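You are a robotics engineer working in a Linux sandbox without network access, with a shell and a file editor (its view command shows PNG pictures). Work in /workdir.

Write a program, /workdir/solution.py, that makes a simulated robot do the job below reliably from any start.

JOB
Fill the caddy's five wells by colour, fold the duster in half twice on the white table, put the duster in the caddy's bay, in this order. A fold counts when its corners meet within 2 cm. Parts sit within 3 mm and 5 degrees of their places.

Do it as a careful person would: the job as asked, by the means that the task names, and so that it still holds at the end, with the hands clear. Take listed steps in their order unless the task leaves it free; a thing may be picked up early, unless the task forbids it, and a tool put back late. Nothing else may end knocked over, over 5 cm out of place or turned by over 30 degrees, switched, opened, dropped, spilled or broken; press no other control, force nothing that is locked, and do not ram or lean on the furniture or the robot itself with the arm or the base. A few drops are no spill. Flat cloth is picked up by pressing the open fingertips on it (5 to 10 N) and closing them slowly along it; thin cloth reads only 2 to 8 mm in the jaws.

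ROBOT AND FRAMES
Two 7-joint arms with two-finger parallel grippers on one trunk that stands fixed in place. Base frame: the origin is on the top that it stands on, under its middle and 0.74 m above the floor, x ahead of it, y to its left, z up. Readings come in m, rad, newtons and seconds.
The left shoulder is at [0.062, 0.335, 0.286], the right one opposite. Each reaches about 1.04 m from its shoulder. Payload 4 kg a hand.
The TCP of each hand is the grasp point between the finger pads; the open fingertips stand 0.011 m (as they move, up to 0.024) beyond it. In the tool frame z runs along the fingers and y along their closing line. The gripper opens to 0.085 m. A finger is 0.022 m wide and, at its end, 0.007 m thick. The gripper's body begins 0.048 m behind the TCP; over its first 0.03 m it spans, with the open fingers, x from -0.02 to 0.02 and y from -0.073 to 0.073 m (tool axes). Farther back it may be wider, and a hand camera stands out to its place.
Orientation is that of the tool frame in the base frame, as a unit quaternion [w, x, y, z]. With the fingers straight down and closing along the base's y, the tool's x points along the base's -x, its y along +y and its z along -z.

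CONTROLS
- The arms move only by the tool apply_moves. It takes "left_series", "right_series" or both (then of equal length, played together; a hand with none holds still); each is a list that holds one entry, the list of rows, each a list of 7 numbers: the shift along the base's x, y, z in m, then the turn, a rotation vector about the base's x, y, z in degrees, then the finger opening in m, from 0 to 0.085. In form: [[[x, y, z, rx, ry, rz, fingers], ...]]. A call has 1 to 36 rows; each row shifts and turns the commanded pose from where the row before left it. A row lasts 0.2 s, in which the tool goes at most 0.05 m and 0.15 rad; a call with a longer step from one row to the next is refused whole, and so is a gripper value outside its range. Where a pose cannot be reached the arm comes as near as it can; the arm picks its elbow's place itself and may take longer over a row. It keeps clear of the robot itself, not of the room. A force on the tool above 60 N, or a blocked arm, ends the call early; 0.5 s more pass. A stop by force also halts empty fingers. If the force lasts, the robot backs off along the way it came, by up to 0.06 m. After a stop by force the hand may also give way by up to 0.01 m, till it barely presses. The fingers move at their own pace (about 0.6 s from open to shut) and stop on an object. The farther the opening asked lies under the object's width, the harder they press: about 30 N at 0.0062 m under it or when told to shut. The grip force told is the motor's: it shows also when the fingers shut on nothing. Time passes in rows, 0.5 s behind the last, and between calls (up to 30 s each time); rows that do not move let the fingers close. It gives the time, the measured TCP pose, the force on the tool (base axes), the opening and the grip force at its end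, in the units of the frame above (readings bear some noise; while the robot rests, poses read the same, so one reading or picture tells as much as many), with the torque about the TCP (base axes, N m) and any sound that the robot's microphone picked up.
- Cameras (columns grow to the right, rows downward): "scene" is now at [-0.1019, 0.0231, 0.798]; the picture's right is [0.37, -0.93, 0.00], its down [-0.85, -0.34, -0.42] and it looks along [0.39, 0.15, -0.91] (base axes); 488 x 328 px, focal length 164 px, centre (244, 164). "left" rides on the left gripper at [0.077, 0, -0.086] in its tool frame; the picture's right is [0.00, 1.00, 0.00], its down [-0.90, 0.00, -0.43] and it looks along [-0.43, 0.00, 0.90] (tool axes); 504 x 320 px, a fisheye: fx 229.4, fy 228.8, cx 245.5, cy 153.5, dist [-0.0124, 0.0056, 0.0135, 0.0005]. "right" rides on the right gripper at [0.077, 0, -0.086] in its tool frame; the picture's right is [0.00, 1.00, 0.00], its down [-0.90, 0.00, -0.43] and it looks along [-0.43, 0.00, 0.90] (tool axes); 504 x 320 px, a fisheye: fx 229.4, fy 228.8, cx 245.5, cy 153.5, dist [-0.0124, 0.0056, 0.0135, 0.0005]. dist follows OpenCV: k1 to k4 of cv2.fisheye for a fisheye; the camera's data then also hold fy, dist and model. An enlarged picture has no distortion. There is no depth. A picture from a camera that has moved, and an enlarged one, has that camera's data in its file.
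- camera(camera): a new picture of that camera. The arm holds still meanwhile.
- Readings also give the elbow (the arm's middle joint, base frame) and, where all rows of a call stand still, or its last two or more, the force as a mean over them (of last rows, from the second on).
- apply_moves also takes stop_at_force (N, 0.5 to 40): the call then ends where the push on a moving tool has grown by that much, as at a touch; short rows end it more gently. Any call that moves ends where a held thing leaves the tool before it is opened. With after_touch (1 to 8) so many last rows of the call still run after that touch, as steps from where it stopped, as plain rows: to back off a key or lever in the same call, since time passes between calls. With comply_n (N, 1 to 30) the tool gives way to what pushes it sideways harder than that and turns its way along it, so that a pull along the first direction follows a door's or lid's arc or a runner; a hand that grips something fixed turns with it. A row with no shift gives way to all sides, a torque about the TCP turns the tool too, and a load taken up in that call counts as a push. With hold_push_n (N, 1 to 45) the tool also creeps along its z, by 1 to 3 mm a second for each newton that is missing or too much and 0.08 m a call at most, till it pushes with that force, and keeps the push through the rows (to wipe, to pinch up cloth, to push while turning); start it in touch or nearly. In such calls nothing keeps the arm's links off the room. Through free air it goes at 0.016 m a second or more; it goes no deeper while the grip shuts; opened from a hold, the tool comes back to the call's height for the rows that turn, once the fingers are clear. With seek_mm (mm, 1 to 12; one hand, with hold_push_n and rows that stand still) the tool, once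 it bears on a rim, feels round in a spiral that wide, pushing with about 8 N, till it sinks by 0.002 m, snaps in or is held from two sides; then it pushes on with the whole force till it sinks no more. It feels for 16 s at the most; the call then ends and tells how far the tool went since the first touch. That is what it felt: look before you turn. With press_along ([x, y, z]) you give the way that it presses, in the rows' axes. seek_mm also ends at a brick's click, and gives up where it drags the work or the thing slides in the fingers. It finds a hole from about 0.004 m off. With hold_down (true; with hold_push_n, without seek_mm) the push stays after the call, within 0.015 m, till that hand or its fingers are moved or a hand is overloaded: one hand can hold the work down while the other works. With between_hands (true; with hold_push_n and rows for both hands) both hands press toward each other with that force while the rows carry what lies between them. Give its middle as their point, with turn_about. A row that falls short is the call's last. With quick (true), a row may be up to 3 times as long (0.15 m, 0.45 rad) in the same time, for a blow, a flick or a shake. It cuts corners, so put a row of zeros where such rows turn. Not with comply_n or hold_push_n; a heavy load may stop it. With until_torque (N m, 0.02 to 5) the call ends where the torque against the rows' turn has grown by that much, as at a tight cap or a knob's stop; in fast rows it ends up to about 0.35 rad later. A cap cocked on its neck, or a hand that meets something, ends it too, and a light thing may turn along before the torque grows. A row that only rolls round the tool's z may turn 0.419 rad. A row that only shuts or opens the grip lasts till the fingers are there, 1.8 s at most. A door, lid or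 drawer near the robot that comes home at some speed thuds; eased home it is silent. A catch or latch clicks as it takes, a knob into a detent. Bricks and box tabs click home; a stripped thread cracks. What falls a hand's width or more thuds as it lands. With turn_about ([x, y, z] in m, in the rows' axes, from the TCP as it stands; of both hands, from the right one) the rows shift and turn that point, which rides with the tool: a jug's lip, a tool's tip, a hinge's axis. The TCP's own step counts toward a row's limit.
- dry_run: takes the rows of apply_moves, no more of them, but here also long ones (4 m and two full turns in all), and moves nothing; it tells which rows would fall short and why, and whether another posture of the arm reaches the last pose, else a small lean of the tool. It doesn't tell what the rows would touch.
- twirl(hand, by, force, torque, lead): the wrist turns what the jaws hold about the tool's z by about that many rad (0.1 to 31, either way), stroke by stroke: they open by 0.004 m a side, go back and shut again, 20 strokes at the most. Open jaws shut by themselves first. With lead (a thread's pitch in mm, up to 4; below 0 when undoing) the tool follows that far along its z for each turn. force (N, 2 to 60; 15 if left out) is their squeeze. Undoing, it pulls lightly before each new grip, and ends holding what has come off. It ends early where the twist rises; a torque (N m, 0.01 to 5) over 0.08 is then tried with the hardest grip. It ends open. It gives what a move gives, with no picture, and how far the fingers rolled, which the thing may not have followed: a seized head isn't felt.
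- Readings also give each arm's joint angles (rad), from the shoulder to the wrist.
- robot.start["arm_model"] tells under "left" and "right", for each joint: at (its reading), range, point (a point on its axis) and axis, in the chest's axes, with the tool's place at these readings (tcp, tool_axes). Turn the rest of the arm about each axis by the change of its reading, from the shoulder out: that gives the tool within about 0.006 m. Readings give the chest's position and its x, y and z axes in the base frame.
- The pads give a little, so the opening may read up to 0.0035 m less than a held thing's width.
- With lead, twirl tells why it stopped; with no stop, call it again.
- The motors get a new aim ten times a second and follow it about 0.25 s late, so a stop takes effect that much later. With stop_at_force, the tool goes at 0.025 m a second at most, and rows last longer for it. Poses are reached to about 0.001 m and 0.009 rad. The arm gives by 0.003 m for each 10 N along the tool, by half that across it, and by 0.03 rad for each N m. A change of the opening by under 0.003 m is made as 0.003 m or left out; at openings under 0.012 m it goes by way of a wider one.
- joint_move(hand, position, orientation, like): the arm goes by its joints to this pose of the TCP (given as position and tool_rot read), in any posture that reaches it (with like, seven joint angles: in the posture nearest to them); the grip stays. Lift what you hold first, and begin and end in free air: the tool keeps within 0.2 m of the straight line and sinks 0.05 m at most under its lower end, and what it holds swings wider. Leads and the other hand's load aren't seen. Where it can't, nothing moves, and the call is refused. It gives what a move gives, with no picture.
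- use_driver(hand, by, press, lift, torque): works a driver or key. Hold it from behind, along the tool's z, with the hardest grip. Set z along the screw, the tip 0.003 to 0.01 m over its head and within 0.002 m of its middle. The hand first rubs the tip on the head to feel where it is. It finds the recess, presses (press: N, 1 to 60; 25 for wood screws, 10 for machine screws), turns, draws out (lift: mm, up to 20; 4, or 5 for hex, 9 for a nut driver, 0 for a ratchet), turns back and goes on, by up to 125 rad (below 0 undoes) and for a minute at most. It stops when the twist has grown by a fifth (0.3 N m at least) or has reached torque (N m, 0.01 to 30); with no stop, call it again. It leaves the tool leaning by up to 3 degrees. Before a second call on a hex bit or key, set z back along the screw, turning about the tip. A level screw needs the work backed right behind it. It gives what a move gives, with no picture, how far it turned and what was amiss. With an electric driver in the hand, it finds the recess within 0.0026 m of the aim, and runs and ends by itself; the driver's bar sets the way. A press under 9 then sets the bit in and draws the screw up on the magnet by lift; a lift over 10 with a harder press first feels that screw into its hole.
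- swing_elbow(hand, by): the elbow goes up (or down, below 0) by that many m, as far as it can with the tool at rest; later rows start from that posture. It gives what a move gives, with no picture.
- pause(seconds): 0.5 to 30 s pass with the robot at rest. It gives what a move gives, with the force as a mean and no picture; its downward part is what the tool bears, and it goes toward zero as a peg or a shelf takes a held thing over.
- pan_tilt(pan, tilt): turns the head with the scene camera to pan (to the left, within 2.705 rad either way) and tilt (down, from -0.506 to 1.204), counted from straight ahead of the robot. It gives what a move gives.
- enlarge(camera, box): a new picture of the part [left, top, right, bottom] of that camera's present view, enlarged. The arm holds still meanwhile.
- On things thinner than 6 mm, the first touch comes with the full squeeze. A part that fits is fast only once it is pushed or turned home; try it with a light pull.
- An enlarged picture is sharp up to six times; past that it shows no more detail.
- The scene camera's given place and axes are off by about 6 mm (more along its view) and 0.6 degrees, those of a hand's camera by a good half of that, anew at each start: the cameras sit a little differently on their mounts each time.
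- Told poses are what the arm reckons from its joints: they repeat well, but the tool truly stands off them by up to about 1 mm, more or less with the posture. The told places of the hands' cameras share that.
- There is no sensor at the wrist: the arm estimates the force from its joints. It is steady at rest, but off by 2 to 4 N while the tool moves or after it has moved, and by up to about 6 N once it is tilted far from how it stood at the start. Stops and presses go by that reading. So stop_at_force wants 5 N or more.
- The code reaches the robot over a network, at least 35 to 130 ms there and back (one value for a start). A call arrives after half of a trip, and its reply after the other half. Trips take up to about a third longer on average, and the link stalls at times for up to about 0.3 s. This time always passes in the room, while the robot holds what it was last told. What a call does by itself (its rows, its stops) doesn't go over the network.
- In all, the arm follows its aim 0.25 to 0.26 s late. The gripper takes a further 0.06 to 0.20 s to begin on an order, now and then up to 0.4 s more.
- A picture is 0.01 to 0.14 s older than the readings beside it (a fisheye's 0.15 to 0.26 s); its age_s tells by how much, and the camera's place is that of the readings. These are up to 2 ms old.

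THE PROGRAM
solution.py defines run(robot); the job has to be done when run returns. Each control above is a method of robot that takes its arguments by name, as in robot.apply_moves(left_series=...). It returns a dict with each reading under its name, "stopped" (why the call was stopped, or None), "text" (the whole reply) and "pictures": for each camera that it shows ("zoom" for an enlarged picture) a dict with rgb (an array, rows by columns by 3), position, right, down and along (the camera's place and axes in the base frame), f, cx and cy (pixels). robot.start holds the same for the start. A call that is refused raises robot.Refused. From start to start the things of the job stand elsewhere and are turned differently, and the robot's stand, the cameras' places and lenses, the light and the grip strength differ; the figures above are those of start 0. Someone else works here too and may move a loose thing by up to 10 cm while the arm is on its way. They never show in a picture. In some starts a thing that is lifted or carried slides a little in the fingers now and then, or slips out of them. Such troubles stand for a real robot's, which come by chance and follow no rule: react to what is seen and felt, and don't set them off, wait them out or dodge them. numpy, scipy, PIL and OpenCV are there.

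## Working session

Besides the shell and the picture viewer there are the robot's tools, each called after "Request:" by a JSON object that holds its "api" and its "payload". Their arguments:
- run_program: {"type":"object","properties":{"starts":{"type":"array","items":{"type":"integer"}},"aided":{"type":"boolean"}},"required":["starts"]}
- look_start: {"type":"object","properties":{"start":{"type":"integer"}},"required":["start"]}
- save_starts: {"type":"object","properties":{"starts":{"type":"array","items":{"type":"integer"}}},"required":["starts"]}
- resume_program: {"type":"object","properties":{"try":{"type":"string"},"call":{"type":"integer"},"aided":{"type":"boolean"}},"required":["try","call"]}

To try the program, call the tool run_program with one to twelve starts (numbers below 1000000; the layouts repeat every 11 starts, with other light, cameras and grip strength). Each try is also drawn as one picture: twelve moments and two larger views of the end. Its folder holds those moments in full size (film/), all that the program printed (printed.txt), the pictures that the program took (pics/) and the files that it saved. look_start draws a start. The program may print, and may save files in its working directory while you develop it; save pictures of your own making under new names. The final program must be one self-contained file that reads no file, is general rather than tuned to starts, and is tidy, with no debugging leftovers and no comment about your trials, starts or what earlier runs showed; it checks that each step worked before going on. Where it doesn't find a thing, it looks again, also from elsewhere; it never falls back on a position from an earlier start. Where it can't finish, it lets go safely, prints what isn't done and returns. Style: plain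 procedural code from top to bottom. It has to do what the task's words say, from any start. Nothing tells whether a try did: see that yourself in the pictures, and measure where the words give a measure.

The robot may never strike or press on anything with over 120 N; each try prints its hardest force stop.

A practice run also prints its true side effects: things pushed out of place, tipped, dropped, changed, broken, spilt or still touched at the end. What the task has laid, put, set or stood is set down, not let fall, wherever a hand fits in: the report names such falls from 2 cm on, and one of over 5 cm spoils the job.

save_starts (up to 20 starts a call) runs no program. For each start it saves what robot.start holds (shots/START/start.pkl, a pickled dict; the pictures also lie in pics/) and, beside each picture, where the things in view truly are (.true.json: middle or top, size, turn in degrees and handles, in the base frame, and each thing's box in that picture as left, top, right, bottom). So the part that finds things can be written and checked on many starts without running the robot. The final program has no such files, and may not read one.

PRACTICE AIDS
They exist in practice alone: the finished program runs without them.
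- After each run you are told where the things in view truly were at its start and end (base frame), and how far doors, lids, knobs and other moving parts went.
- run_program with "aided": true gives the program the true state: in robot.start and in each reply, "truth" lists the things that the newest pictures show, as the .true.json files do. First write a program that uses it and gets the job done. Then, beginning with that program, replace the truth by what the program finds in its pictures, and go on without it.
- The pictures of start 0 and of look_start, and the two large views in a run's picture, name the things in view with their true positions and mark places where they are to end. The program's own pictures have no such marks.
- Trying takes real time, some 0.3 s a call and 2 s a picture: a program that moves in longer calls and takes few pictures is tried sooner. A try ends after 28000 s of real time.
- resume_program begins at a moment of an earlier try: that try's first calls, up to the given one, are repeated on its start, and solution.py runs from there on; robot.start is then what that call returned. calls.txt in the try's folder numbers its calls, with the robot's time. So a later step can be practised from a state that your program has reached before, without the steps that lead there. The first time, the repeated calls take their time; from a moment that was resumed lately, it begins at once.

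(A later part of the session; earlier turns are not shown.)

```bash
cd /workdir; cat src/i_fold.py src/z_run.py dev/hook.py
```

```text
# ---------------------------------------------------------------- spreading the duster
# A site is a place to pinch: its spot, the heading from the outer finger to the inner one, which stays
# where it is, the turn that lines the pinch up afterwards, and whether it takes a corner.


def end_site(seen, run, sign, angle):
    """The site nearest to a stretch of hem's first (sign 1) or last end (-1) that closes at angle to the hem, or None."""
    points, ways, free = run["points"][::sign], sign * run["ways"][::sign], run["free"][::sign]
    tips = [corner["tip"] for corner in seen["corners"] if corner["clear"] > 0.8 and np.linalg.norm(corner["tip"] - points[0]) < 0.035
            and corner["inward"] @ toward(heading(ways[0]) + 45 * sign) > 0.9]
    extra = int(np.linalg.norm(points[0] - tips[0]) / PACE) if tips else 0
    if tips:
        points = np.vstack([np.linspace(tips[0], points[0], extra, endpoint=False), points])
        ways, free = np.pad(ways, ((extra, 0), (0, 0)), "edge"), np.pad(free, (extra, 0), "edge")
    along, inward = PINCH * toward(angle)
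    count = int(along / PACE)
    for k in range(8 if tips else 5, len(points) - count - 4):
        if free[k - 4:k + count + 5].min() > 0.025 + inward:
            way, closing = ways[k + count // 2], heading(ways[k + count // 2]) + sign * angle
            return {"spot": points[k] + 0.015 * sign * left_of(way) + PINCH / 2 * toward(closing), "closing": closing, "way": way,
                    "corner": bool(tips) and k < 12, "start": (k - extra) * PACE, "used": along, "angle": angle}
    return None


def hem_holds(seen, runs):
    """Pairs of sites on one stretch of hem, with the span of cloth between them, the most promising first."""
    holds = []
    for run in runs:
        ends = ([end_site(seen, run, sign, angle) for angle in (0, 20, 45)] for sign in (1, -1))
        options = []
        for a, b in itertools.product(*([site for site in sites if site] for sites in ends)):
            length, chord = len(run["points"]) * PACE - a["start"] - b["start"], b["spot"] - a["spot"]
            span = min(length - a["used"] - b["used"] - 0.006, np.linalg.norm(chord) + 0.01)
            merit = length + sum(0.08 * site["corner"] - 0.0003 * abs(site["angle"] - 45 * site["corner"]) for site in (a, b))
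            if span > (0.115 if a["corner"] or b["corner"] else 0.15):
                sites = [dict(site, twist=wrap(heading(sign * chord) - heading(site["way"]))) for site, sign in ((a, 1), (b, -1))]
                options.append((merit, sites, span))
        holds += sorted(options, key=lambda hold: -hold[0])[:3]
    return [hold[1:] for hold in sorted(holds, key=lambda hold: -hold[0])]


def corner_holds(seen):
    """Pairs of sites at two neighbouring corners, with the span of cloth between them; first those from which whole sides hang."""
    cloth, holds = seen["places"][seen["patch"]], []
    for pair in itertools.permutations(clear_corners(seen), 2):
        chord = pair[1]["tip"] - pair[0]["tip"]
        twists = [wrap(heading(chord) + angle - heading(corner["inward"])) for corner, angle in zip(pair, (45, 135))]
        if 0.26 < np.linalg.norm(chord) < 0.325 and np.abs(twists).max() < 25:
            sites = [{"spot": corner["tip"] + (0.02 + PINCH / 2) * corner["inward"], "closing": heading(corner["inward"]),
                      "corner": True, "twist": twist, "angle": "C"} for corner, twist in zip(pair, twists)]
            sides = [cloth[np.abs((cloth - corner["tip"]) @ unit(chord)) < 0.03] - corner["tip"] for corner in pair]
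            merit = min((side @ left_of(unit(chord))).max() for side in sides)
            holds.append((merit - 0.05 * all(near_any(corner, S["laid by"]) for corner in pair), sites, SIDE - 0.093))
    return [hold[1:] for hold in sorted(holds, key=lambda hold: -hold[0])]


def rim_holds(seen, corners):
    """Pairs of sites at one of the corners and far from it on the duster's rim, with the span of cloth between them."""
    inner, shade = (ndimage.distance_transform_edt(seen["patch"]) * FINE > 0.012) * 1.0, ndimage.gaussian_filter(seen["shade"], 1)
    holds = []
    for (rank, corner), length in itertools.product(enumerate(corners), (0.24, 0.21)):
        first, offs = corner["tip"] + 0.022 * corner["inward"], np.arange(-60, 61, 2)
        rays = first + np.arange(0.03, length, 0.002)[:, None, None] * toward(heading(corner["inward"]) + offs).T
        shades = read_map(seen, shade, rays)
        offs = offs[(read_map(seen, inner, rays).min(0) > 0.5) & (np.abs(shades[2:] - shades[:-2]).max(0) < 0.16)]
        for off, order in ((offs[0], 1), (offs[-1], -1)) if len(offs) else ():
            closing = heading(corner["inward"]) + off
            sites = [{"spot": first + PINCH / 2 * toward(closing), "closing": closing, "corner": True, "twist": 0},
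                     {"spot": first + (length - PINCH / 2) * toward(closing), "closing": closing + 180, "corner": False, "twist": 0}]
            holds.append((length - 0.002 * off * order - 0.1 * rank, sites[::order], length - 2 * PINCH - 0.006))
    return [hold[1:] for hold in sorted(holds, key=lambda hold: -hold[0])]


def clear_corners(seen):
    """The corners that show well enough to be pinched, the best first."""
    return sorted((corner for corner in seen["corners"] if corner["clear"] > 0.85 and corner["depth"] > 0.04),
                  key=lambda corner: -corner["clear"] - 0.15 * corner["bare"] - 4 * min(corner["depth"], 0.06))


def ends_of(seen):
    """The two ends of the duster as it lies, where its corners tend to be, the more pointed one first."""
    cloth, outline = seen["places"][seen["patch"]], outline_of(seen)[0][::4]
    apart = np.linalg.norm(outline[:, None] - outline, axis=2)
    tips = outline[list(np.unravel_index(np.argmax(apart), apart.shape))]
    near = [cloth[np.linalg.norm(cloth - tip, axis=1) < 0.07] for tip in tips]
    return [{"tip": tips[k], "inward": unit(near[k].mean(0) - tips[k]), "depth": 0.056, "bare": 1.0}
            for k in np.argsort([len(points) for points in near])]


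def near_any(corner, spots):
    return any(np.linalg.norm(corner["tip"] - spot) < 0.08 for spot in spots)


def single_sites(seen, runs):
    """Sites by which one hand can draw the duster out: corners and ends, then hem, then the cloth round its middle."""
    corners = sorted(clear_corners(seen) + ends_of(seen), key=lambda corner: corner["bare"] < 0.6 or near_any(corner, S["laid by"]))
    sites = [{"spot": corner["tip"] + min(0.04, corner["depth"] - 0.016) * corner["inward"], "closing": heading(corner["inward"]),
              "corner": True, "end": "clear" not in corner} for corner in corners]
    ends = [end_site(seen, run, sign, 0) for run in sorted(runs, key=lambda run: -len(run["points"])) for sign in (1, -1)]
    sites += sorted((site for site in ends if site), key=lambda site: not site["corner"])
    cloth = seen["places"][ndimage.binary_erosion(seen["patch"], iterations=12)]
    middle = cloth.mean(0)
    long, short = np.linalg.svd(cloth[::20] - middle, full_matrices=False)[2]
    for way in (long, -long, short, -short):
        spot = cloth[np.argmin(np.linalg.norm(cloth - middle - 0.7 * ((cloth - middle) @ way).max() * way, axis=1))]
        sites += [{"spot": spot, "closing": heading(-way) + turn, "corner": False} for turn in (90, 0)]
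    return [dict(site, twist=0) for site in sites]


def tried(sites):
    """Whether these sites have been tried in vain since the duster was last laid."""
    return any(len(earlier) == len(sites) and all(np.linalg.norm(a["spot"] - b["spot"]) < 0.01 and abs(wrap(a["closing"] - b["closing"])) < 20
                                                  for a, b in zip(earlier, sites)) for earlier in S["tried"])


def lay_by(seen, lay, sites, span=None):
    """Pinches the duster at one or two sites, lets it hang and draws it out on the table; tells if there was a way to try."""
    def as_held(grips):
        held = {hand: changed(pose, (*PINCH / 2 * jaw_line(pose, site["closing"]), 0, site["twist"]), opening=0.0)
                for (hand, pose), site in zip(grips.items(), sites)}
        return spanned(held, span) if span else held

    leads, liked = [heading(sites[0]["spot"] - seen["places"][seen["patch"]].mean(0))], kite_headings
    if span:
        leads, liked = [heading(sites[1]["spot"] - sites[0]["spot"]) - 90], lambda grips: S["brink"][1] + np.array([0, 90])
    for slack, leans in ((0, (0,)), (20, (0,)), (0, (-20, 0, 20)))[:4 - len(sites)]:
        choices = pinch_choices(*((site["spot"], site["closing"], PINCH) for site in sites), slack=slack, leans=leans)
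        choices = [(grips, as_held(grips)) for grips in choices]
        choices = [(grips, held) for grips, held in choices if not span or gap_between(held).min() > 0.012]
        plan = plan_lay([held for _, held in choices], leads, lay, liked) if choices else None
        if plan:
            break
    else:
        return False
    grips = next(grips for grips, held in choices if held is plan["grips"])
    inward = {hand: jaw_line(pose, site["closing"]) for (hand, pose), site in zip(grips.items(), sites)}
    trace("sites", [(site["spot"].round(3).tolist(), round(site["closing"]), site.get("angle", "e" if site.get("end") else "r" if span else None), site["corner"], round(site["twist"])) for site in sites], span, slack, leans, "OVER" if lay is OVER_EDGE else "")
    S["tried"].append(sites)
    if pinch(grips, seen, 10, {hand: PINCH / 2 * way for hand, way in inward.items()}):
        S["shares"] = S["shares"] + [share_open(seen)] if span else []
        if follow(plan):
            S["tried"].clear()
    at_corner = [hand for hand, site in zip(grips, sites) if site["corner"] and holding(hand) and S["aim"][hand][2] < 0.06]
    others = [hand for hand in grips if hand not in at_corner and S["aim"][hand][2] < 0.06]
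    if others:
        move_together({hand: changed(S["aim"][hand], z=min(S["aim"][hand][2], 0.038)) for hand in others})
        let_go(*others, opening=0.03)
    if at_corner:
        unpinch({hand: -turned(inward[hand], S["aim"][hand][3] - grips[hand][3]) for hand in at_corner}, 0.07, 0.012)
    return True


def spread(seen):
    """Makes one move toward a flat duster: by two places on its rim while that opens it further, else by one."""
    runs, shares, ends = hem_runs(seen), S["shares"] + [share_open(seen)], ends_of(seen)
    patience = 5 if shares[-1] > 0.85 else 3
    holds = []
    if len(shares) <= patience or max(shares[-patience:]) > max(shares[:-patience]) + 0.03:
        corners = [corner for corner in clear_corners(seen) if corner["bare"] > 0.6]
        if np.linalg.norm(ends[0]["tip"] - ends[1]["tip"]) > 0.35:
            corners += [end for end in ends if not near_any(end, [corner["tip"] for corner in corners])]
        corners.sort(key=lambda corner: not near_any(corner, S["laid by"]))
        pairs = corner_holds(seen)
        holds = [(OVER_EDGE, *hold) for hold in pairs]
        for sites, span in pairs + hem_holds(seen, runs)[:9] + (rim_holds(seen, corners)[:8] if shares[-1] > 0.3 else []):
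            holds += [(lay, sites, span) for lay in (OVER_EDGE, SHEET if all(site["corner"] for site in sites) else FLAPPING)]
    holds += [(KITE, [site]) for site in single_sites(seen, runs)]
    if not any(lay_by(seen, *hold) for hold in holds if not tried(hold[1])):
        if not S["tried"]:
            raise Stuck("the duster can't be pinched where it lies")
        S["tried"].clear()


# ---------------------------------------------------------------- folding the duster

def plan_first_fold(seen, corners):
    """The plan to lift a flat duster by the middles of two facing edges and lay it doubled, or None."""
    def leaves_room(stop, way):
        middle, half = np.mean([pose[:2] for pose in stop.values()], axis=0) + 0.01 * way, SIDE / 2 * left_of(way)
        strip = middle + np.array([-half, half, half - SIDE / 2 * way, -half - SIDE / 2 * way])
        return all(crease_choices(strip + shift) for shift in LEEWAY)

    for a, b in creases_of(seen, np.array([corner["tip"] for corner in corners])):
        leads = heading(b["spot"] - a["spot"]) + np.array([90, -90])
        choices = pinch_choices(*((edge["spot"] + 0.016 * edge["inward"], leads[0], 0.04) for edge in (a, b)))
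        plan = plan_lay(choices, leads, STRIP, lambda grips: [180], leaves_room)
        if plan:
            return dict(plan, stops=[spanned(stop, SIDE - 0.035) for stop in plan["stops"]])
    return None


def first_fold(seen, plan):
    """Makes the first fold; gives the way that its back faces, or None."""
    if pinch(plan["grips"], seen, 7) and follow(plan):
        let_go(*HANDS)
        return {"way": plan["way"]}
    return None


def crease_choices(corners):
    """All ways in which the hands can pinch the doubled duster at the middles of its folded and its open edge."""
    back, front = (corners[0] + corners[1]) / 2, (corners[2] + corners[3]) / 2
    out, along = unit(back - front), heading(corners[1] - corners[0] + corners[2] - corners[3])
    return pinch_choices((back - 0.0095 * out, along, OPEN), (front + 0.017 * out, along, OPEN), leans=(8,))


def plan_second_fold(corners):
    choices = crease_choices(corners)
    return plan_lay(choices, heading(corners[1] - corners[0]) + np.array([0, 180]), PACK, lambda grips: [90, -90]) if choices else None


def second_fold(seen, corners, plan, push):
    """Pinches both layers at the middles of the doubled duster's long edges and lays it fourfold.

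    Gives the way that its back faces and which of the back's corners is the closed one, or None.
    """
    if not (pinch(plan["grips"], seen, push, most=0.0095) and width(list(plan["grips"])[1]) > TWO_LAYER_RIDGE):
        if all(S["aim"][hand][2] < 0.045 for hand in HANDS):
            spread_fingers({hand: np.zeros(2) for hand in HANDS}, OPEN, 9)
        return None
    peek("gathered", *plan["grips"])
    if not follow(plan):
        return None
    let_go(*HANDS)
    middle = np.mean([S["aim"][hand][:2] for hand in HANDS], axis=0)
    away = carried(plan["grips"], at(middle - 0.06 * plan["way"], 0.2), plan["turn"], plan["way"], 10, 0)
    move_together(away or plan["stops"][1], step=0.04)
    return {"way": plan["way"], "closed": int(turned(corners[1] - corners[0], plan["turn"]) @ plan["way"] < 0)}


def neat(seen, way, folds):
    """The corners of the duster, its back facing way, if it lies neatly folded that many times; else None."""
    corners = folded_corners(seen, way)
    if corners is None:
        return None
    sides = sides_of(corners)
    trace("neat", folds, sides, share_open(seen))
    over = sides - np.array([SIDE / folds, SIDE / 2] * 2)
    return corners if -0.025 < over.min() and over.max() < 0.02 else None


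# ---------------------------------------------------------------- into the bay

# The hand's way along a diagonal of the bay: how far past its middle, how high, and how far it is tipped ahead.
INTO_BAY = ((-0.11, 0.2, 0), (-0.11, 0.155, 0), (-0.075, 0.125, 0), (-0.025, 0.09, -10), (-0.003, 0.072, -25),
            (-0.002, 0.05, -25), (0.005, 0.04, 0))


def stops_in_bay(pose, out):
    """The way and the stops by which the hand, holding the pack in pose with its free corners toward out, lays it in the bay."""
    hand, (middle, (along, away)) = S["near"], bay_frame()
    for way in (unit(along - away), unit(-along - away), unit(along + away), unit(away - along)):
        turn = wound(hand, make_pose(middle, 0.1, pose[3] + heading(way) - heading(out)))[3] - pose[3]
        upright = {hand: make_pose(pose, pose[2], pose[3])}
        stops = [carried(upright, at(middle + ahead * way, z), turn, way, tilt, 30) for ahead, z, tilt in INTO_BAY]
        if None not in stops:
            opened = {hand: changed(stops[-1][hand], OPEN / 2 * way, z=0.06, opening=OPEN)}
            if passable(together(stops[0], stops[1:]), obstacles(duster=False)) and passable(together(stops[-1], [opened]), obstacles(duster=False)):
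                return way, stops
    return None, None


def plan_into_bay(corners, closed):
    """The pinch through all four layers, just inside the pack's free corners, from which it can be laid in the bay; or None."""
    tip = corners[closed - 2]
    out = unit(tip - corners[closed])
    options = []
    for pose in pinch_poses(S["near"], tip - 0.068 * out, heading(out), 0.08):
        way, stops = stops_in_bay(pose, out)
        if stops:
            last = stops[-1][S["near"]]
            options.append((abs(last[3] - pose[3]) + 3 * abs(last[4]) + 200 * (way @ bay_frame()[1][1] > 0), {"pose": pose, "out": out}))
    return min(options, key=lambda option: option[0])[1] if options else None


def put_in_bay(seen, plan, push):
    """Carries the pack by its free corners to the bay and lays it in; gives the way that they face, or None."""
    hand, out = S["near"], plan["out"]
    if not pinch({hand: plan["pose"]}, seen, push, {hand: -0.04 * out}, most=0.0104):
        return None
    peek("packed", hand)
    held = S["aim"][hand]
    move(hand, changed(held, -0.005 * out, z=0.06), step=0.012)
    rest(1.0)
    trace("raised", width(hand))
    if width(hand) < FOUR_LAYER_RIDGE:
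        move(hand, changed(held, z=0.04), step=0.012)
        unpinch({hand: out}, OPEN)
        return None
    move_together(carried({hand: held}, at(held[:2] - 0.06 * out, 0.2), 0, out, 0, 30), step=0.015)
    for _ in range(3):
        (way, stops), before, things = stops_in_bay(plan["pose"], out), bay_frame()[0], obstacles(duster=False)
        things[:, 2] += 0.07 * (things[:, 3] < 0.5)
        if not (stops and holding(hand) and travel(hand, stops[0][hand], load=0.16, least=0.2, step=0.025, things=things)):
            return None
        rest()
        trace("over the bay", way, width(hand), stops[-1][hand])
        if not follow_caddy(look(hand)) or np.linalg.norm(bay_frame()[0] - before) < 0.005:
            break
    if not (holding(hand) and move_together(*stops[1:], step=0.015)):
        return None
    unpinch({hand: way}, OPEN)
    return {"way": way}


def see_in_bay():
    """Maps the duster in the bay with the near hand's camera."""
    hand = S["near"]
    if not any(view(hand, at(bay_frame()[0], 0), distance, 10, (0, 30, -30, 60, -60)) for distance in (0.33, 0.42)):
        raise Stuck("the duster can't be checked in the bay")
    follow_caddy(look(hand))
    middle = bay_frame()[0]
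    return map_duster(look(hand, around(middle, 0.17)), around(middle, 0.14)[:, :2], 0.012)


def lies_in_bay(seen, way):
    """Whether the duster lies folded within the bay's walls, its free corners toward way."""
    middle, axes = bay_frame()
    inside = np.all(np.abs((seen["places"][seen["patch"]] - middle) @ axes.T) < BAY / 2 + 0.005, axis=1)
    trace("in bay", inside.mean(), (seen["places"][seen["patch"]].mean(0) - middle) @ axes.T)
    return seen["patch"].any() and neat(seen, way, 2) is not None and inside.mean() > 0.98


def flaw_of(seen, corners):
    """What keeps the four corners of the open duster from being folded, as a way to mend it; None if nothing does."""
    rough = [corner for corner in corners if corner["lies"] == "rough"]
    if rough:
        return lambda: S["touch-ups"] < 3 and treat(seen, rough, uncurl if S["touch-ups"] == 2 else iron)
    pair, lack = slackest(corners)
    trace("lack", lack, sides_of(np.array([corner["tip"] for corner in corners])))
    if lack < 0.015:
        raised = [corner for corner, height in zip(corners, corner_heights(seen, corners)) if height > 0.0075]
        if raised:
            return lambda: treat(seen, raised, uncurl)
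    return (lambda: stretch(seen, pair, lack + 0.003)) if lack > 0.006 else None


def fold_duster():
    S.update({"heap": np.zeros((0, 4)), "tried": [], "shares": [], "laid by": [], "touch-ups": 0})
    folds, laid, push = 0, None, 12
    for _ in range(120):
        put_down()
        seen = see_duster(0.002 + 0.003 * folds)
        corners = neat(seen, laid["way"], folds) if folds else None
        if corners is None:
            folds, own = 0, sheet_corners(seen)
        trace("round", folds, share_open(seen), [] if folds else [corner["lies"] for corner in own])
        if folds == 0:
            shown = len(own) == 4 and all(corner["lies"] != "hidden" for corner in own)
            mend = flaw_of(seen, own) if shown else None
            if mend and S["touch-ups"] < 8 and mend():
                S["touch-ups"] += 1
                continue
            plan = plan_first_fold(seen, own) if shown and not mend else None
            if plan is None:
                spread(seen)
                S["touch-ups"] = 0
                continue
        else:
            planner = plan_second_fold if folds == 1 else lambda tips: plan_into_bay(tips, laid["closed"])
            plan = planner(corners)
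            if plan is None:
                turn = slide(seen, corners, planner)
                if turn is None:
                    raise Stuck("the arms have no room to go on with the folded duster")
                laid["way"] = turned(laid["way"], turn)
                continue
        trace("fold", folds + 1)
        done = first_fold(seen, plan) if folds == 0 else second_fold(seen, corners, plan, push) if folds == 1 else put_in_bay(seen, plan, push)
        push = 12 if done else min(push + 4, 24)
        if done:
            folds, laid, S["shares"] = folds + 1, done, []
        if folds == 3:
            seen = see_in_bay()
            if lies_in_bay(seen, laid["way"]):
                put_down()
                return
            folds = 0
            if seen["patch"].any():
                spread(seen)
    raise Stuck("the duster is not folded and in the bay")
# ---------------------------------------------------------------- the job

def begin(robot):
    start = robot.start
    S.clear()
    S.update(robot=robot, now=start, aim={}, shoulder={}, lens={}, white={}, wells={}, loose={}, filled=set(),
             mount={camera: np.zeros(6) for camera in HANDS + ("scene",)},
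             tall=np.zeros((0, 4)), heap=np.zeros((0, 4)))
    S["ruled out"] = []
    for hand in HANDS:
        joints = np.array(start["arm_model"][hand]["point"]) + start["chest position"]
        S["shoulder"][hand] = at(joints[0], joints[1, 2])
        S["aim"][hand] = make_pose((0, 0), 0, 0)
        resync(hand)
        S["lens"][hand] = prepare(start["pictures"][hand], hand)
        S["lens"][hand].update(tcp=np.array(start[hand + "_position"]), tool=measured_axes(hand))
    S["white"].clear()


def run(robot):
    begin(robot)
    try:
        for hand in HANDS:
            now = S["aim"][hand]
            move(hand, changed(now, z=0.39))
            if abs(S["now"][hand + "_joint angles"][2]) > 0.5:
                move(hand, changed(now, (min(0, 0.38 - now[0]), 0), z=0.41))
                unwind(hand)
            park(hand)
        S["now"] = robot.pan_tilt(pan=0.0, tilt=1.2)
        S["lens"]["scene"] = look("scene")
        table = look("scene", [[x, y, 0] for x in (-0.2, 0.8) for y in (-0.75, 0.75)])
        survey_table(table)
        locate_caddy()
        trace("wells", S["wells"])
        calibrate_on_wells()
        trace("wells", S["wells"], S["mount"][S["near"]])
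        survey(PARTS)
        calibrate_on_parts()
        survey_table(table)
        fill_wells()
        park(S["near"])
        dump("wells")
        fold_duster()
    except Stuck as trouble:
        print("Not done:", trouble)


# ---- practice only
import time as _time
_LOG = open("log.txt", "w")
_T = {"t": 0, "n": 0, "truth": {}, "t0": _time.time()}
np.set_printoptions(precision=4, suppress=True, linewidth=200)
def trace(*a):
    print("[%d %.0fs]" % (_T["n"], _T["t"]), *[round(float(x), 4) if isinstance(x, (float, np.floating)) else x for x in a], file=_LOG, flush=True)
class _Robot:
    def __init__(self, robot):
        self._r = robot; self.start = robot.start; self.Refused = robot.Refused
        self._see(robot.start)
    def _see(self, r):
        _T["t"] = r.get("time_s", _T["t"])
        for t in r.get("truth", []) or []:
            old = _T["truth"].get(t["name"])
            _T["truth"][t["name"]] = t
    def __getattr__(self, name):
        def call(**kw):
            try:
                r = getattr(self._r, name)(**kw)
            except self._r.Refused as e:
                trace("REFUSED", name, str(e)[:300]); raise
            _T["n"] += 1
            self._see(r)
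            if name == "dry_run":
                if "fall short" in r["text"]: trace("DRY", r["text"][:200])
            elif r.get("stopped") and "stop_at_force" not in kw: trace("STOP", name, r["stopped"][:150])
            elif name == "apply_moves":
                extra = [l for l in r["text"].split("\n") if "short" in l or "sound" in l or "heard" in l]
                if extra: trace("NOTE", extra)
            if name in ("camera", "enlarge") and "truth" in r:
                import json
                with open("truth.jsonl", "a") as f: f.write(json.dumps({"n": _T["n"], "t": _T["t"], "pos": [float(x) for x in list(r["pictures"].values())[0]["position"]], "truth": r["truth"]}) + "\n")
            return r
        return call
def dump(name):
    import pickle
    def slim(p): return {k: v for k, v in p.items() if k not in ("hsv", "balanced") and k not in HUES}
    d = {k: v for k, v in S.items() if k not in ("robot", "landmarks", "head saw")}
    d["lens"] = {k: slim(v) for k, v in S["lens"].items()}
    d["calls"] = _T["n"]
    pickle.dump(d, open(name + ".pkl", "wb"))
def _note(tag, pic):
    import pickle
    _T["k"] = _T.get("k", 0) + 1
    cv2.imwrite("s%02d_%s.png" % (_T["k"], tag), pic["rgb"][:, :, ::-1])
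    t = _T["truth"].get("duster", {})
    c = np.array(t.get("own_corners", np.zeros((4, 3)))); d = np.linalg.norm(c[:, None] - c, axis=2)
    trace("TRUE", _T["k"], tag, (c * 1000).round().astype(int).tolist(), t.get("lies_open"), "dist", np.sort(d[np.triu_indices(4, 1)] * 1000).round().astype(int).tolist())
    pickle.dump((tag, {k: v for k, v in pic.items() if k not in ("hsv", "balanced") and k not in HUES}, t, S["white"].get(pic["camera"])), open("s%02d.pk" % _T["k"], "wb"))
_map_duster = map_duster
def map_duster(pic, spots, z):
    _note("seen" if pic["camera"] == "scene" or z > 0.01 else "side", pic); dump("at%d" % _T["n"]); return _map_duster(pic, spots, z)
_run = run
def run(robot):
    try:
        _run(_Robot(robot))
    finally:
        dump("end")
        trace("END wall", _time.time() - _T["t0"], "cpu", _time.process_time())
_fold_duster, _see_duster = fold_duster, see_duster
_CAP = 600
def _start():
    import os, re
    m = re.search(r"start(\d+)", os.getcwd())
    return int(m[1]) if m else int(abs(S["shoulder"]["left"][2] + S["edge"] + S["wells"]["red"][0]) * 1e6)
def fold_duster():
    n = _start(); _T["cloth"] = _T["t"]
    S["variant"], S["variant2"] = (n % 2), (n // 2) % 2
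    trace("variants", __import__("os").getcwd(), n, S["variant"], S["variant2"])
    _fold_duster()
def see_duster(z=0.002):
    seen = _see_duster(z)
    if _T["t"] - _T.get("cloth", _T["t"]) > _CAP: raise Stuck("practice time is up")
    return seen
def peek(tag, *hands):
    for hand in hands: _note(tag, look(hand))
def true_heights(tips):
    c = np.array(_T["truth"]["duster"]["own_corners"])
    return [c[np.argmin(np.linalg.norm(c[:, :2] - tip, axis=1)), 2] for tip in tips]
```

```bash
cd /workdir; cat src/g_duster.py src/d_table.py src/c_see.py
```

```text
# ---------------------------------------------------------------- seeing the duster

SIDE = 0.309
FINE = 0.001
PACE = 0.002  # from one point of a stretch of hem to the next


def left_of(way):
    return np.array([-way[1], way[0]])


def duster_patch(pic, places, z):
    """Which of the places belong to the largest orange patch on the table."""
    orange = (from_above(pic, colour_map(pic, "orange"), places, z) > 0.5) & (places[..., 0] < S["edge"] + 0.01)
    labels, count = ndimage.label(orange)
    if not count:
        return orange
    return ndimage.binary_fill_holes(labels == 1 + np.argmax(np.bincount(labels[orange])[1:]))


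def map_duster(pic, spots, z):
    """What the picture shows round the spots, seen from above: places, the duster's patch and its shade."""
    low, high = spots.min(0) - 0.04, spots.max(0) + 0.04
    places = np.dstack(np.meshgrid(np.arange(low[0], high[0], FINE), np.arange(low[1], high[1], FINE), indexing="ij"))
    shade = np.log(from_above(pic, pic["balanced"][..., 1], places, z, 1.0) + 0.02).astype(np.float32)
    seen = {"pic": pic, "places": places, "patch": duster_patch(pic, places, z), "shade": shade}
    return dict(seen, corners=find_corners(seen))


def see_duster(z=0.002):
    """Maps the duster with the head's camera, or with a hand's where that can't see it."""
    for hand, place in [("scene", None)] + [(h, (0.2, y)) for y in (0, 0.3, -0.3) for h in HANDS]:
        if hand == "scene" or view(hand, at(place, 0), 0.45, 10, (0, 40, -40)):
            wide = look(hand, [[x, y, 0] for x in (-0.15, 0.65) for y in (-0.6, 0.6)] if hand == "scene" else None)
            spots = MAP[duster_patch(wide, MAP, z)]
            if len(spots) > 50:
                close = look(hand, [around(spot, 0.03, z, z) for spot in spots[::5]])
                return map_duster(close, spots, z)
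    raise Stuck("the duster was not found on the table")


def nudged(image, shift):
    """The map as seen shift (in cells) further on."""
    return cv2.warpAffine(image, np.array([[1, 0, -shift[1]], [0, 1, -shift[0]]], float), image.shape[::-1],
                          borderMode=cv2.BORDER_REPLICATE)


def along_line(image, way, first, last):
    """The map's mean from first to last cells along way."""
    steps = np.arange(first, last + 1, 2)
    return sum(nudged(image, way * step) for step in steps) / len(steps)


def read_map(seen, image, spots):
    return ndimage.map_coordinates(image, np.moveaxis((spots - seen["places"][0, 0]) / FINE, -1, 0), order=1, mode="nearest")


def free_depth(seen, tip, inward):
    """How far in from a corner's tip the cloth lies smooth."""
    depths = np.arange(0.018, 0.08, 0.002)
    spots = tip + depths[:, None, None] * inward + np.linspace(-0.006, 0.006, 5)[:, None] * left_of(inward)
    shade = read_map(seen, ndimage.gaussian_filter(seen["shade"], 1.5), spots)
    rough = ((np.abs(shade - np.median(shade[:4])) > 0.2) | (read_map(seen, seen["patch"] * 1.0, spots) < 0.5)).any(1)
    return depths[np.argmax(rough)] if rough.any() else depths[-1]


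def find_corners(seen):
    """The duster's corners that show, where two dark hems end at a right angle, the clearest first."""
    shade, patch = ndimage.gaussian_filter(seen["shade"], 0.8), seen["patch"].astype(np.float32)
    turns = np.arange(0, 360, 10)
    arms = np.zeros((2, len(turns)) + patch.shape, np.float32)
    for k, turn in enumerate(turns):
        way = toward(turn)
        across = left_of(way) * 5.5
        inner, outer = nudged(shade, across) - shade, nudged(shade, -across) - shade
        hem = np.clip(np.minimum(np.minimum(inner, outer + 0.08), 0.95 - inner) / 0.28, 0, 1) * patch * nudged(patch, across)
        for side, sign in enumerate((1, -1)):
            beyond = along_line(hem, sign * way, -15, -7)
            arms[side, (k + side * 18) % 36] = along_line(hem, sign * way, 7, 25) - 0.5 * beyond
    scores = np.array([np.minimum(arms[0], np.roll(arms[1], -spread, axis=0)) - 0.04 * abs(spread - 9) for spread in (8, 9, 10)])
    best = scores.max((0, 1))
    corners = []
    for i, j in np.argwhere((best == ndimage.maximum_filter(best, 21)) & (best > 0.45)):
        spread, k = np.unravel_index(np.argmax(scores[:, :, i, j]), scores.shape[:2])
        inward = toward(turns[k] + 40 + 5 * spread)
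        tip = seen["places"][i, j] - 0.0035 * inward
        outside = np.round([i, j] + 11 * toward(heading(inward) + np.array([-110, 110, 180])).T).astype(int)
        bare = 1 - patch[tuple(np.clip(outside, 0, np.array(patch.shape) - 1).T)].mean()
        if all(np.linalg.norm(tip - corner["tip"]) > 0.01 for corner in corners):
            corners.append({"tip": tip, "inward": inward, "clear": best[i, j], "bare": bare, "depth": free_depth(seen, tip, inward)})
    return sorted(corners, key=lambda corner: -corner["clear"])


def outline_of(seen):
    """The points of the duster's outline, the way into the cloth at each, and which lie on the dark hem."""
    contours, _ = cv2.findContours(seen["patch"].astype(np.uint8), cv2.RETR_EXTERNAL, cv2.CHAIN_APPROX_NONE)
    outline = seen["places"][0, 0] + max(contours, key=len)[:, 0, ::-1] * FINE
    inward = toward(heading((np.roll(outline, -8, axis=0) - np.roll(outline, 8, axis=0)).T) + 90).T
    shades = [read_map(seen, seen["shade"], outline + depth * inward) for depth in (0.002, 0.01)]
    return outline, inward, ndimage.median_filter(shades[1] - shades[0], 9, mode="wrap") > 0.22


def hem_runs(seen):
    """The unbroken stretches of hem on the duster's outline, anticlockwise: points, ways along, and how far in it lies smooth."""
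    outline = ndimage.gaussian_filter1d(outline_of(seen)[0], 2, axis=0, mode="wrap")
    length = np.append(0, np.cumsum(np.linalg.norm(np.diff(outline, axis=0), axis=1)))
    points = np.array([np.interp(np.arange(0, length[-1], PACE), length, column) for column in outline.T]).T
    ways = toward(heading((np.roll(points, -3, axis=0) - np.roll(points, 3, axis=0)).T)).T
    spots = points + np.arange(72)[:, None, None] * FINE * left_of(ways.T).T
    shade = read_map(seen, ndimage.gaussian_filter(seen["shade"], 0.6), spots)
    step = (shade[5:11] - shade[1:7] - np.abs(shade[9:15] - shade[5:11])).max(0)
    crossed = np.median(np.abs(np.roll(shade, 1, axis=1) - np.roll(shade, -1, axis=1))[8:16], axis=0) > 0.14
    bent = np.sum(np.roll(ways, 7, axis=0) * np.roll(ways, -7, axis=0), axis=1) < 0.62
    good = ndimage.median_filter(step > 0.17, 11, mode="wrap") & ~crossed & ~bent
    rough = (np.abs(shade[12:] - shade[9:-3]) > 0.16) | (read_map(seen, seen["patch"] * 1.0, spots[12:]) < 0.5)
    free = (10 + np.where(rough.any(0), rough.argmax(0), len(rough))) * FINE
    order = np.roll(np.arange(len(good)), -np.argmin(good))
    labels, count = ndimage.label(good[order])
    runs = [order[labels == k + 1] for k in range(count)]
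    return [{"points": points[run], "ways": ways[run], "free": free[run]} for run in runs if len(run) > 20]


def four_corners(seen, hemmed=False):
    """Where the sides of a four-sided patch meet, anticlockwise: the tip and the ways to the next and the last corner.

    With hemmed, only the hem counts as a side. A corner whose sides don't show is None.
    """
    outline, inward, hem = outline_of(seen)
    box = cv2.boxPoints(cv2.minAreaRect((outline * 1000).astype(np.float32))).astype(float) / 1000
    box = box[np.argsort(heading((box - box.mean(0)).T))]
    corners = []
    for k, rough in enumerate(box):
        sides, lines = [box[k - 3] - rough, box[k - 1] - rough], []
        for side, across in (sides, sides[::-1]):
            along, off = (outline - rough) @ unit(side), (outline - rough) @ unit(across)
            near = (along > 0.025) & (along < 0.48 * np.linalg.norm(side)) & (off < 0.045) & (inward @ unit(across) > 0.9)
            points = outline[near & (hem | (not hemmed))]
            if len(points) > 0.14 * np.linalg.norm(side) / FINE:
                fit = cv2.fitLine((points * 1000).astype(np.float32), cv2.DIST_HUBER, 0, 0.01, 0.01).ravel().astype(float)
                lines.append((fit[:2] * np.sign(fit[:2] @ side), fit[2:] / 1000))
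        if len(lines) < 2 or abs(lines[0][0] @ lines[1][0]) > 0.4:
            corners.append(None)
            continue
        tip = np.linalg.solve([left_of(way) for way, _ in lines], [left_of(way) @ point for way, point in lines])
        corners.append({"tip": tip, "ways": [way for way, _ in lines]})
    return corners


def judged(seen, tip, inward):
    """The corner that belongs at tip, with how it lies: flat, rough, or hidden under the cloth."""
    near = [(np.linalg.norm(corner["tip"] - tip), corner["clear"], corner["inward"] @ inward) for corner in seen["corners"]]
    outline, _, hem = outline_of(seen)
    apart = np.linalg.norm(outline - tip, axis=1)
    if any(off < 0.012 and clear > 0.9 and square_on > 0.9 for off, clear, square_on in near):
        lies, close = "flat", outline[apart < apart.min() + 0.015]
        tip = close[np.argsort(close @ inward)[:3]].mean(0)
    elif (any(off < 0.09 and clear > 0.8 or off < 0.007 for off, clear, _ in near)
          or hem[apart < apart.min() + 0.012].mean() > 0.8):
        lies = "rough"
    else:
        lies = "hidden"
    return {"tip": tip, "inward": inward, "lies": lies}


def sheet_corners(seen):
    """The judged corners of a duster that lies nearly open, as far as their hems show."""
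    corners = four_corners(seen, hemmed=True) if share_open(seen) > 0.85 else []
    return [judged(seen, corner["tip"], unit(sum(corner["ways"]))) for corner in corners if corner]


def creases_of(seen, tips):
    """The two pairs of facing edge middles, each with the way in from there, by which a flat duster can be folded."""
    outline, middles = outline_of(seen)[0], []
    for a, b in zip(tips, np.roll(tips, -1, axis=0)):
        middle, inward = (a + b) / 2, left_of(unit(b - a))
        near = outline[np.argsort(np.linalg.norm(outline - middle, axis=1))[:20]]
        middles.append({"spot": middle + inward * np.mean((near - middle) @ inward), "inward": inward})
    return sorted(zip(middles, middles[2:]), key=lambda pair: abs(pair[0]["inward"][0]))


def slackest(corners):
    """The two corners of the open duster that lie too close to each other by the most, and by how much."""
    tips = np.array([corner["tip"] for corner in corners])
    skew = np.linalg.norm(tips[0] - tips[2]) - np.linalg.norm(tips[1] - tips[3])
    lacks = [(SIDE - side, k, k - 3) for k, side in enumerate(sides_of(tips))] + [(0.66 * skew, 1, 3), (-0.66 * skew, 0, 2)]
    lack, a, b = max(lacks)
    return [corners[a], corners[b]], lack


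def corner_heights(seen, corners):
    """How high the corners of the open duster stand, by how its outline differs in a view from the side."""
    hand, tips = S["near"], np.array([corner["tip"] for corner in corners])
    if view(hand, at(tips.mean(0), 0), 0.38, 45, (90, -90, 120, -120, 60, -60, 150, -150, 180)):
        side = map_duster(look(hand, [around(tip, 0.04) for tip in tips]), tips, 0.002)
    return true_heights(tips)


def sides_of(corners):
    return np.linalg.norm(np.roll(corners, -1, axis=0) - corners, axis=1)


def share_open(seen):
    return seen["patch"].sum() * (FINE / SIDE) ** 2


def unmoved(seen):
    """Whether the head's camera shows no cloth beside the place where the duster was seen."""
    if seen["pic"]["camera"] != "scene":
        return True
    spots = seen["places"][seen["patch"]][::400]
    places = square(spots.mean(0), 0.33, 0.002)
    pic = look("scene", [around(spot, 0.07) for spot in spots])
    now, before = (from_above(p, colour_map(p, "orange"), places, 0.002) > 0.5 for p in (pic, seen["pic"]))
    value = from_above(pic, pic["hsv"][..., 2], places, 0.002)
    now &= value > 0.5 * np.median(value[before])
    new = now & ~ndimage.binary_dilation(before, iterations=2) & (places[..., 0] < S["edge"] - 0.005)
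    new &= ndimage.binary_propagation(now & before, mask=now)
    trace("unmoved", new.sum(), now.sum())
    return new.sum() < 60


def folded_corners(seen, way):
    """The corners of the folded duster, anticlockwise, first the two of the side that faces way; None if it isn't four-sided."""
    corners = four_corners(seen)
    if None in corners:
        return None
    tips = np.array([corner["tip"] for corner in corners])
    return np.roll(tips, -np.argmax((tips + np.roll(tips, -1, axis=0)) @ way), axis=0)


# ---------------------------------------------------------------- the table and what stands on it

LEAFLET = (0.42, 0.134, 0.265)  # the length of its sloping face, how far back the top edge is, and how high


def obstacles(but=None, duster=True):
    """What the tools have to keep clear of, as rows (x, y, radius, height)."""
    rows = [S["tall"], S["heap"]] if duster else [S["tall"]]
    if S["wells"]:
        rows.append(bay_walls())
    for part in PARTS:
        colour = part["colour"]
        if colour in S["wells"]:
            top = WELL_FLOOR + part["height"] if colour in S["filled"] else WELL_TOP
            rows.append([[*S["wells"][colour], part["radius"] + 0.005, top]])
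        if colour in S["loose"] and colour != but:
            foot, axis = S["loose"][colour]
            top = part["height"] if axis[2] > 0.7 else 2 * part["radius"]
            rows.append([[*(foot + axis * part["height"] * t)[:2], part["radius"], top] for t in (0, 0.5, 1)])
    return np.vstack(rows)


def robot_feet():
    """Where the post and the arms stand on the table, as rows (x, y, radius)."""
    return np.array([[0.01, 0, 0.055]] + [[*shoulder[:2], 0.07] for shoulder in S["shoulder"].values()])


def note_heap(pic):
    """Notes where the duster lies, as a thing to keep clear of."""
    cells = MAP[::2, ::2]
    seen = from_above(pic, colour_map(pic, "orange"), cells, 0.025) > 0.5
    places = cells[seen & (cells[..., 0] > -0.1) & (cells[..., 0] < 0.55) & (np.abs(cells[..., 1]) < 0.45)]
    S["heap"] = np.column_stack([places, np.full(len(places), 0.012), np.full(len(places), 0.075)])


def on_leaflet(stands, spots):
    """Points of the leaflet's face for its stands (x, y, heading); spots are (across, up), 0 to 1 on the face."""
    stands = np.atleast_2d(stands)
    front = toward(stands[:, 2]).T[:, None]
    across, up = spots[:, :1] - 0.5, spots[:, 1:]
    flat = stands[:, None, :2] + front * LEAFLET[1] * (0.5 - up) + front[..., ::-1] * [-1, 1] * LEAFLET[0] * across
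    return np.concatenate([flat, np.broadcast_to(LEAFLET[2] * up, flat.shape[:2] + (1,))], axis=2)


def find_leaflet(pic, value):
    """Where the leaflet stands (x, y, the heading of its face), by its print and then by its outline."""
    paper = ndimage.grey_closing(value, 9)
    plain = ndimage.minimum_filter(pic["hsv"][..., 1], 9) < 0.13
    printed = (paper - value > 0.1 * paper) & (paper > 0.78) & plain & (ndimage.maximum_filter(colour_map(pic, "orange"), 7) < 0.3)
    dense = np.clip(ndimage.uniform_filter(printed.astype(float), 11) / 0.15, 0, 1)
    inside = np.array(list(itertools.product(np.linspace(0.06, 0.94, 7), np.linspace(0.1, 0.9, 4))))
    rim = np.array([spot for t in np.linspace(0.04, 0.96, 16) for spot in ((t, 0), (t, 1), (0, t), (1, t))])
    outward = ((rim == 1) * 1.0 - (rim == 0)) / [LEAFLET[0], LEAFLET[2]]

    def shown(image, stands, spots):
        return sample(image, project(pic, on_leaflet(stands, spots)))

    def edges(stand):
        steps = [shown(value, stand, rim + outward * d) for d in (-0.004, 0.004)]
        return np.sqrt(np.minimum(np.abs(steps[0] - steps[1]), 0.25)).mean()

    stands = np.array([(x, y, turn + 180 * (x > 0.2)) for x in np.arange(-0.25, 0.56, 0.02)
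                       for y in np.arange(-0.7, 0.71, 0.03) for turn in range(-56, 57, 8)])
    scores = shown(dense, stands, inside).mean(1) - shown(dense, stands, (rim + 0.04 * outward)[::5]).mean(1)
    rough = stands[np.argmax(scores)]
    near = rough + list(itertools.product(np.arange(-0.03, 0.031, 0.006), np.arange(-0.04, 0.041, 0.008), range(-8, 9, 2)))
    stand, clear = climb(edges, max(near, key=edges), [0.003, 0.004, 1])
    trace("leaflet", rough, scores.max(), stand, clear)
    return stand if scores.max() > 0.35 else None


def survey_table(pic):
    """Finds the table's far edge, a wall behind it if there is one, and the standing leaflet."""
    pic["pose"] = camera_pose(pic)
    note_heap(pic)
    places = np.dstack(np.meshgrid(np.arange(0.1, 0.85, 0.0025), np.arange(-0.25, 0.25, 0.0025), indexing="ij"))
    x = places[..., 0]
    saturation, value = (from_above(pic, pic["hsv"][..., k], places) for k in (1, 2))
    white = np.median(value[(x < 0.35) & (saturation < 0.15)])
    duster = (from_above(pic, colour_map(pic, "orange"), places) > 0.3) & (x < 0.4)
    top = ((saturation < 0.15) & (value > 0.7 * white) | duster).mean(1)
    S["edge"] = x[np.argmax((top < 0.4) & (x[:, 0] > 0.3)), 0] - 0.005

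    board = ndimage.grey_closing(value, 9)
    wall = (board - value > 0.13 * board)[(x > S["edge"] + 0.1) & (value > 0)].mean() > 0.03
    rows = [[S["edge"] + 0.015, y, 0.015, 1.0] for y in np.arange(-0.9, 0.9, 0.02)] if wall else []
    S["brink"] = (np.array([0.36, 0.44]), -90) if wall else (np.array([S["edge"], 0.0]), 180)
    S["wall"], S["leaflet"] = wall, find_leaflet(pic, pic["hsv"][..., 2] / white)
    if S["leaflet"] is not None:
        spots = np.array(list(itertools.product(np.linspace(0, 1, 22), np.linspace(-0.04, 1, 14))))
        spots = np.vstack([spots, [(t, up) for t in np.linspace(0, 1, 22) for up in (1.2, 1.4)]])
        rows += [[x, y, 0.006, min(z + 0.02, 0.275)] for x, y, z in on_leaflet(S["leaflet"], spots)[0]]
    S["tall"] = np.reshape(rows, (-1, 4))
    trace("table", S["edge"], wall)


def drop_risk(poses, load):
    """What a slip on this way would cost: falls from high up, near an edge or onto other things."""
    xy = poses[:, :2]
    things = obstacles()
    things = np.vstack([things[things[:, 3] < 0.5, :3], robot_feet() + [0, 0, 0.06]])
    beside = (np.linalg.norm(xy[:, None] - things[:, :2], axis=2) - things[:, 2]).min(1)
    brink = 0 if S["wall"] else np.clip((xy[:, 0] - S["edge"] + 0.14) / 0.1, 0, 2) ** 2
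    fall = poses[:, 2] - load
    return np.sum(fall * 25 + np.clip(1 - beside / 0.06, 0, 1) * 3 + brink * (2 + fall * 60))


# ---------------------------------------------------------------- cameras and colours

HUES = {"purple": 262, "yellow": 49, "green": 130, "red": 0, "blue": 220, "orange": 25}
HUE_SPREAD = {"purple": 22, "yellow": 12, "green": 35, "red": 12, "blue": 18, "orange": 14}


def camera_pose(pic):
    """Place and axes (rows: right, down, along) of a picture's camera, with its mount's correction."""
    axes = np.array([pic["right"], pic["down"], pic["along"]], float)
    fix = S["mount"][pic["camera"]]
    return pic["position"] + fix[:3] @ axes, Rotation.from_rotvec(fix[3:]).as_matrix() @ axes


def bend(pic, theta):
    k = pic["dist"]
    t2 = theta * theta
    return theta * (1 + t2 * (k[0] + t2 * (k[1] + t2 * (k[2] + t2 * k[3]))))


def project(pic, points):
    """Pixels (column, row) of points given in the base frame."""
    place, axes = pic["pose"]
    c = (np.asarray(points, float) - place) @ axes.T
    if pic.get("model") == "fisheye":
        r = np.hypot(c[..., 0], c[..., 1]) + 1e-12
        scale = bend(pic, np.minimum(np.arctan2(r, c[..., 2]), 1.5)) / r
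    else:
        scale = 1 / np.maximum(c[..., 2], 1e-6)
    return c[..., :2] * scale[..., None] * [pic["f"], pic.get("fy", pic["f"])] + pic["middle"]


def rays(pic, pixels):
    """Unit directions in the base frame of the lines of sight through pixels."""
    m = (np.asarray(pixels, float) - pic["middle"]) / [pic["f"], pic.get("fy", pic["f"])]
    r = np.linalg.norm(m, axis=-1) + 1e-12
    theta = np.arctan(r)
    if pic.get("model") == "fisheye":
        theta = r.copy()
        for _ in range(6):
            theta = theta * r / bend(pic, theta)
    d = np.concatenate([m * (np.sin(theta) / r)[..., None], np.cos(theta)[..., None]], axis=-1)
    return d @ pic["pose"][1]


def on_level(pic, pixels, z):
    """Where the lines of sight through pixels meet the level z."""
    d, place = rays(pic, pixels), pic["pose"][0]
    return place + d * ((z - place[2]) / np.minimum(d[..., 2], -1e-3))[..., None]


def sample(image, pixels, outside=0.0):
    return ndimage.map_coordinates(image, [pixels[..., 1], pixels[..., 0]], order=1, cval=outside)


def prepare(pic, camera):
    """Adds to a picture its corrected pose and its white-balanced hue, saturation and value."""
    pic = dict(pic, camera=camera, middle=np.array([pic["cx"], pic["cy"]]) - 0.5)
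    pic["pose"] = camera_pose(pic)
    rgb = cv2.GaussianBlur(pic["rgb"].astype(np.float32), (0, 0), 0.6) + 1
    top = rgb.max(2)
    pale = 1 - rgb.min(2) / top < 0.25
    if camera not in S["white"] and pale.sum() > 500:
        white = np.median(rgb[pale & (top >= np.percentile(top[pale], 60))], axis=0)
        S["white"][camera] = white / white.mean()
    pic["balanced"] = (rgb / S["white"].get(camera, 1.0) / 255).astype(np.float32)
    pic["hsv"] = cv2.cvtColor(pic["balanced"], cv2.COLOR_RGB2HSV)
    return pic


def colour_map(pic, colour):
    """How much each pixel is of the colour, from 0 to 1."""
    if colour not in pic:
        h, s, v = np.moveaxis(pic["hsv"], 2, 0)
        near = np.clip(2.5 * (1.2 - np.abs(wrap(h - HUES[colour])) / HUE_SPREAD[colour]), 0, 1)
        pale = {"orange": 0.42, "yellow": 0.3, "green": 0.1}.get(colour, 0.17)
        dark = 0.14 if colour == "yellow" else 0.06
        pic[colour] = near * np.clip((s - pale) / 0.17, 0, 1) * np.clip((v - dark) / 0.06, 0, 1)
    return pic[colour]


def look(camera, points=None):
    """A new picture; with points, an enlarged one of the part of the view that holds them."""
    if points is None:
        return prepare(S["robot"].camera(camera=camera)["pictures"][camera], camera)
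    lens = S["lens"][camera]
    place, axes = camera_pose(lens)
    if camera != "scene":
        turn = measured_axes(camera) @ lens["tool"].T
        place, axes = S["now"][camera + "_position"] + turn @ (place - lens["tcp"]), axes @ turn.T
    pixels = project(dict(lens, pose=(place, axes)), np.reshape(points, (-1, 3)))
    size = np.array(lens["rgb"].shape[1::-1])
    low, high = np.clip(pixels.min(0), 0, size - 40), np.clip(pixels.max(0), 40, size)
    middle, half = (low + high) / 2, np.maximum(high - low, 40) / 2
    box = np.concatenate([np.maximum(middle - half, 0), np.minimum(middle + half, size)])
    reply = S["robot"].enlarge(camera=camera, box=[int(round(edge)) for edge in box])
    return prepare(reply["pictures"]["zoom"], camera)


def around(xy, reach, low=0.0, high=0.0):
    """Points on the rims of an upright cylinder."""
    ring = np.asarray(xy)[:2] + reach * toward(np.arange(0, 360, 15)).T
    return np.array([at(p, z) for z in (low, high) for p in ring])


def from_above(pic, image, places, z=0.0, outside=0.0):
    """What image shows at places (an array of x, y) on the level z."""
    points = np.concatenate([places, np.full(places.shape[:-1] + (1,), z)], axis=-1)
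    return sample(image, project(pic, points), outside)


def square(middle, reach, cell):
    steps = np.arange(-reach, reach + cell / 2, cell)
    return np.dstack(np.meshgrid(middle[0] + steps, middle[1] + steps, indexing="ij"))


def climb(score, start, steps):
    """The parameters near start at which score is highest."""
    start, steps = np.asarray(start, float), np.asarray(steps, float)
    simplex = np.vstack([np.zeros(len(start)), np.eye(len(start))])
    best = optimize.minimize(lambda u: -score(start + u * steps), simplex[0], method="Nelder-Mead",
                             options={"initial_simplex": simplex, "xatol": 0.02, "fatol": 1e-3})
    return start + best.x * steps, -best.fun


def calibrate(camera, sightings):
    """Corrects a camera's mount from sightings (picture, pixel, key, z, place or None)."""
    keys = sorted({key for _, _, key, _, place in sightings if place is None})
    first = [next(on_level(p, pixel, z)[:2] for p, pixel, k, z, _ in sightings if k == key) for key in keys]
    prior = np.array([0.006] * 3 + [0.01] * 3) * (1.0 if camera == "scene" else 0.6)

    def misses(u):
        S["mount"][camera] = u[:6]
        out = [u[:6] / prior]
        for pic, pixel, key, z, place in sightings:
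            pic["pose"] = camera_pose(pic)
            place = u[6:].reshape(-1, 2)[keys.index(key)] if place is None else place
            out.append((on_level(pic, pixel, z)[:2] - place) / 0.0007)
        return np.concatenate(out)

    start = np.concatenate([S["mount"][camera]] + first)
    best = optimize.least_squares(misses, start, loss="soft_l1" if keys else "cauchy", f_scale=3.0, x_scale=0.001).x
    misses(best)
    return dict(zip(keys, best[6:].reshape(-1, 2)))


def view(hand, target, distance, slant, turns):
    """Brings the hand's camera to look at target, slant off the vertical, from the first turn that fits."""
    outward = heading(np.asarray(target[:2]) - S["shoulder"][hand][:2])
    for turn in turns:
        pose = make_pose((0, 0), 0, outward + turn, slant - 18.0)
        eye = target + distance * at(toward(pose[3]) * np.sin(np.radians(slant)), np.cos(np.radians(slant)))
        pose[:3] = eye - axes_of(pose) @ [0.077, 0, -0.086]
        pose = wound(hand, pose)
        if fits(hand, pose, obstacles(), gap=0.02):
            park(other(hand))
            if travel(hand, pose):
                rest()
                return True
    return False
```

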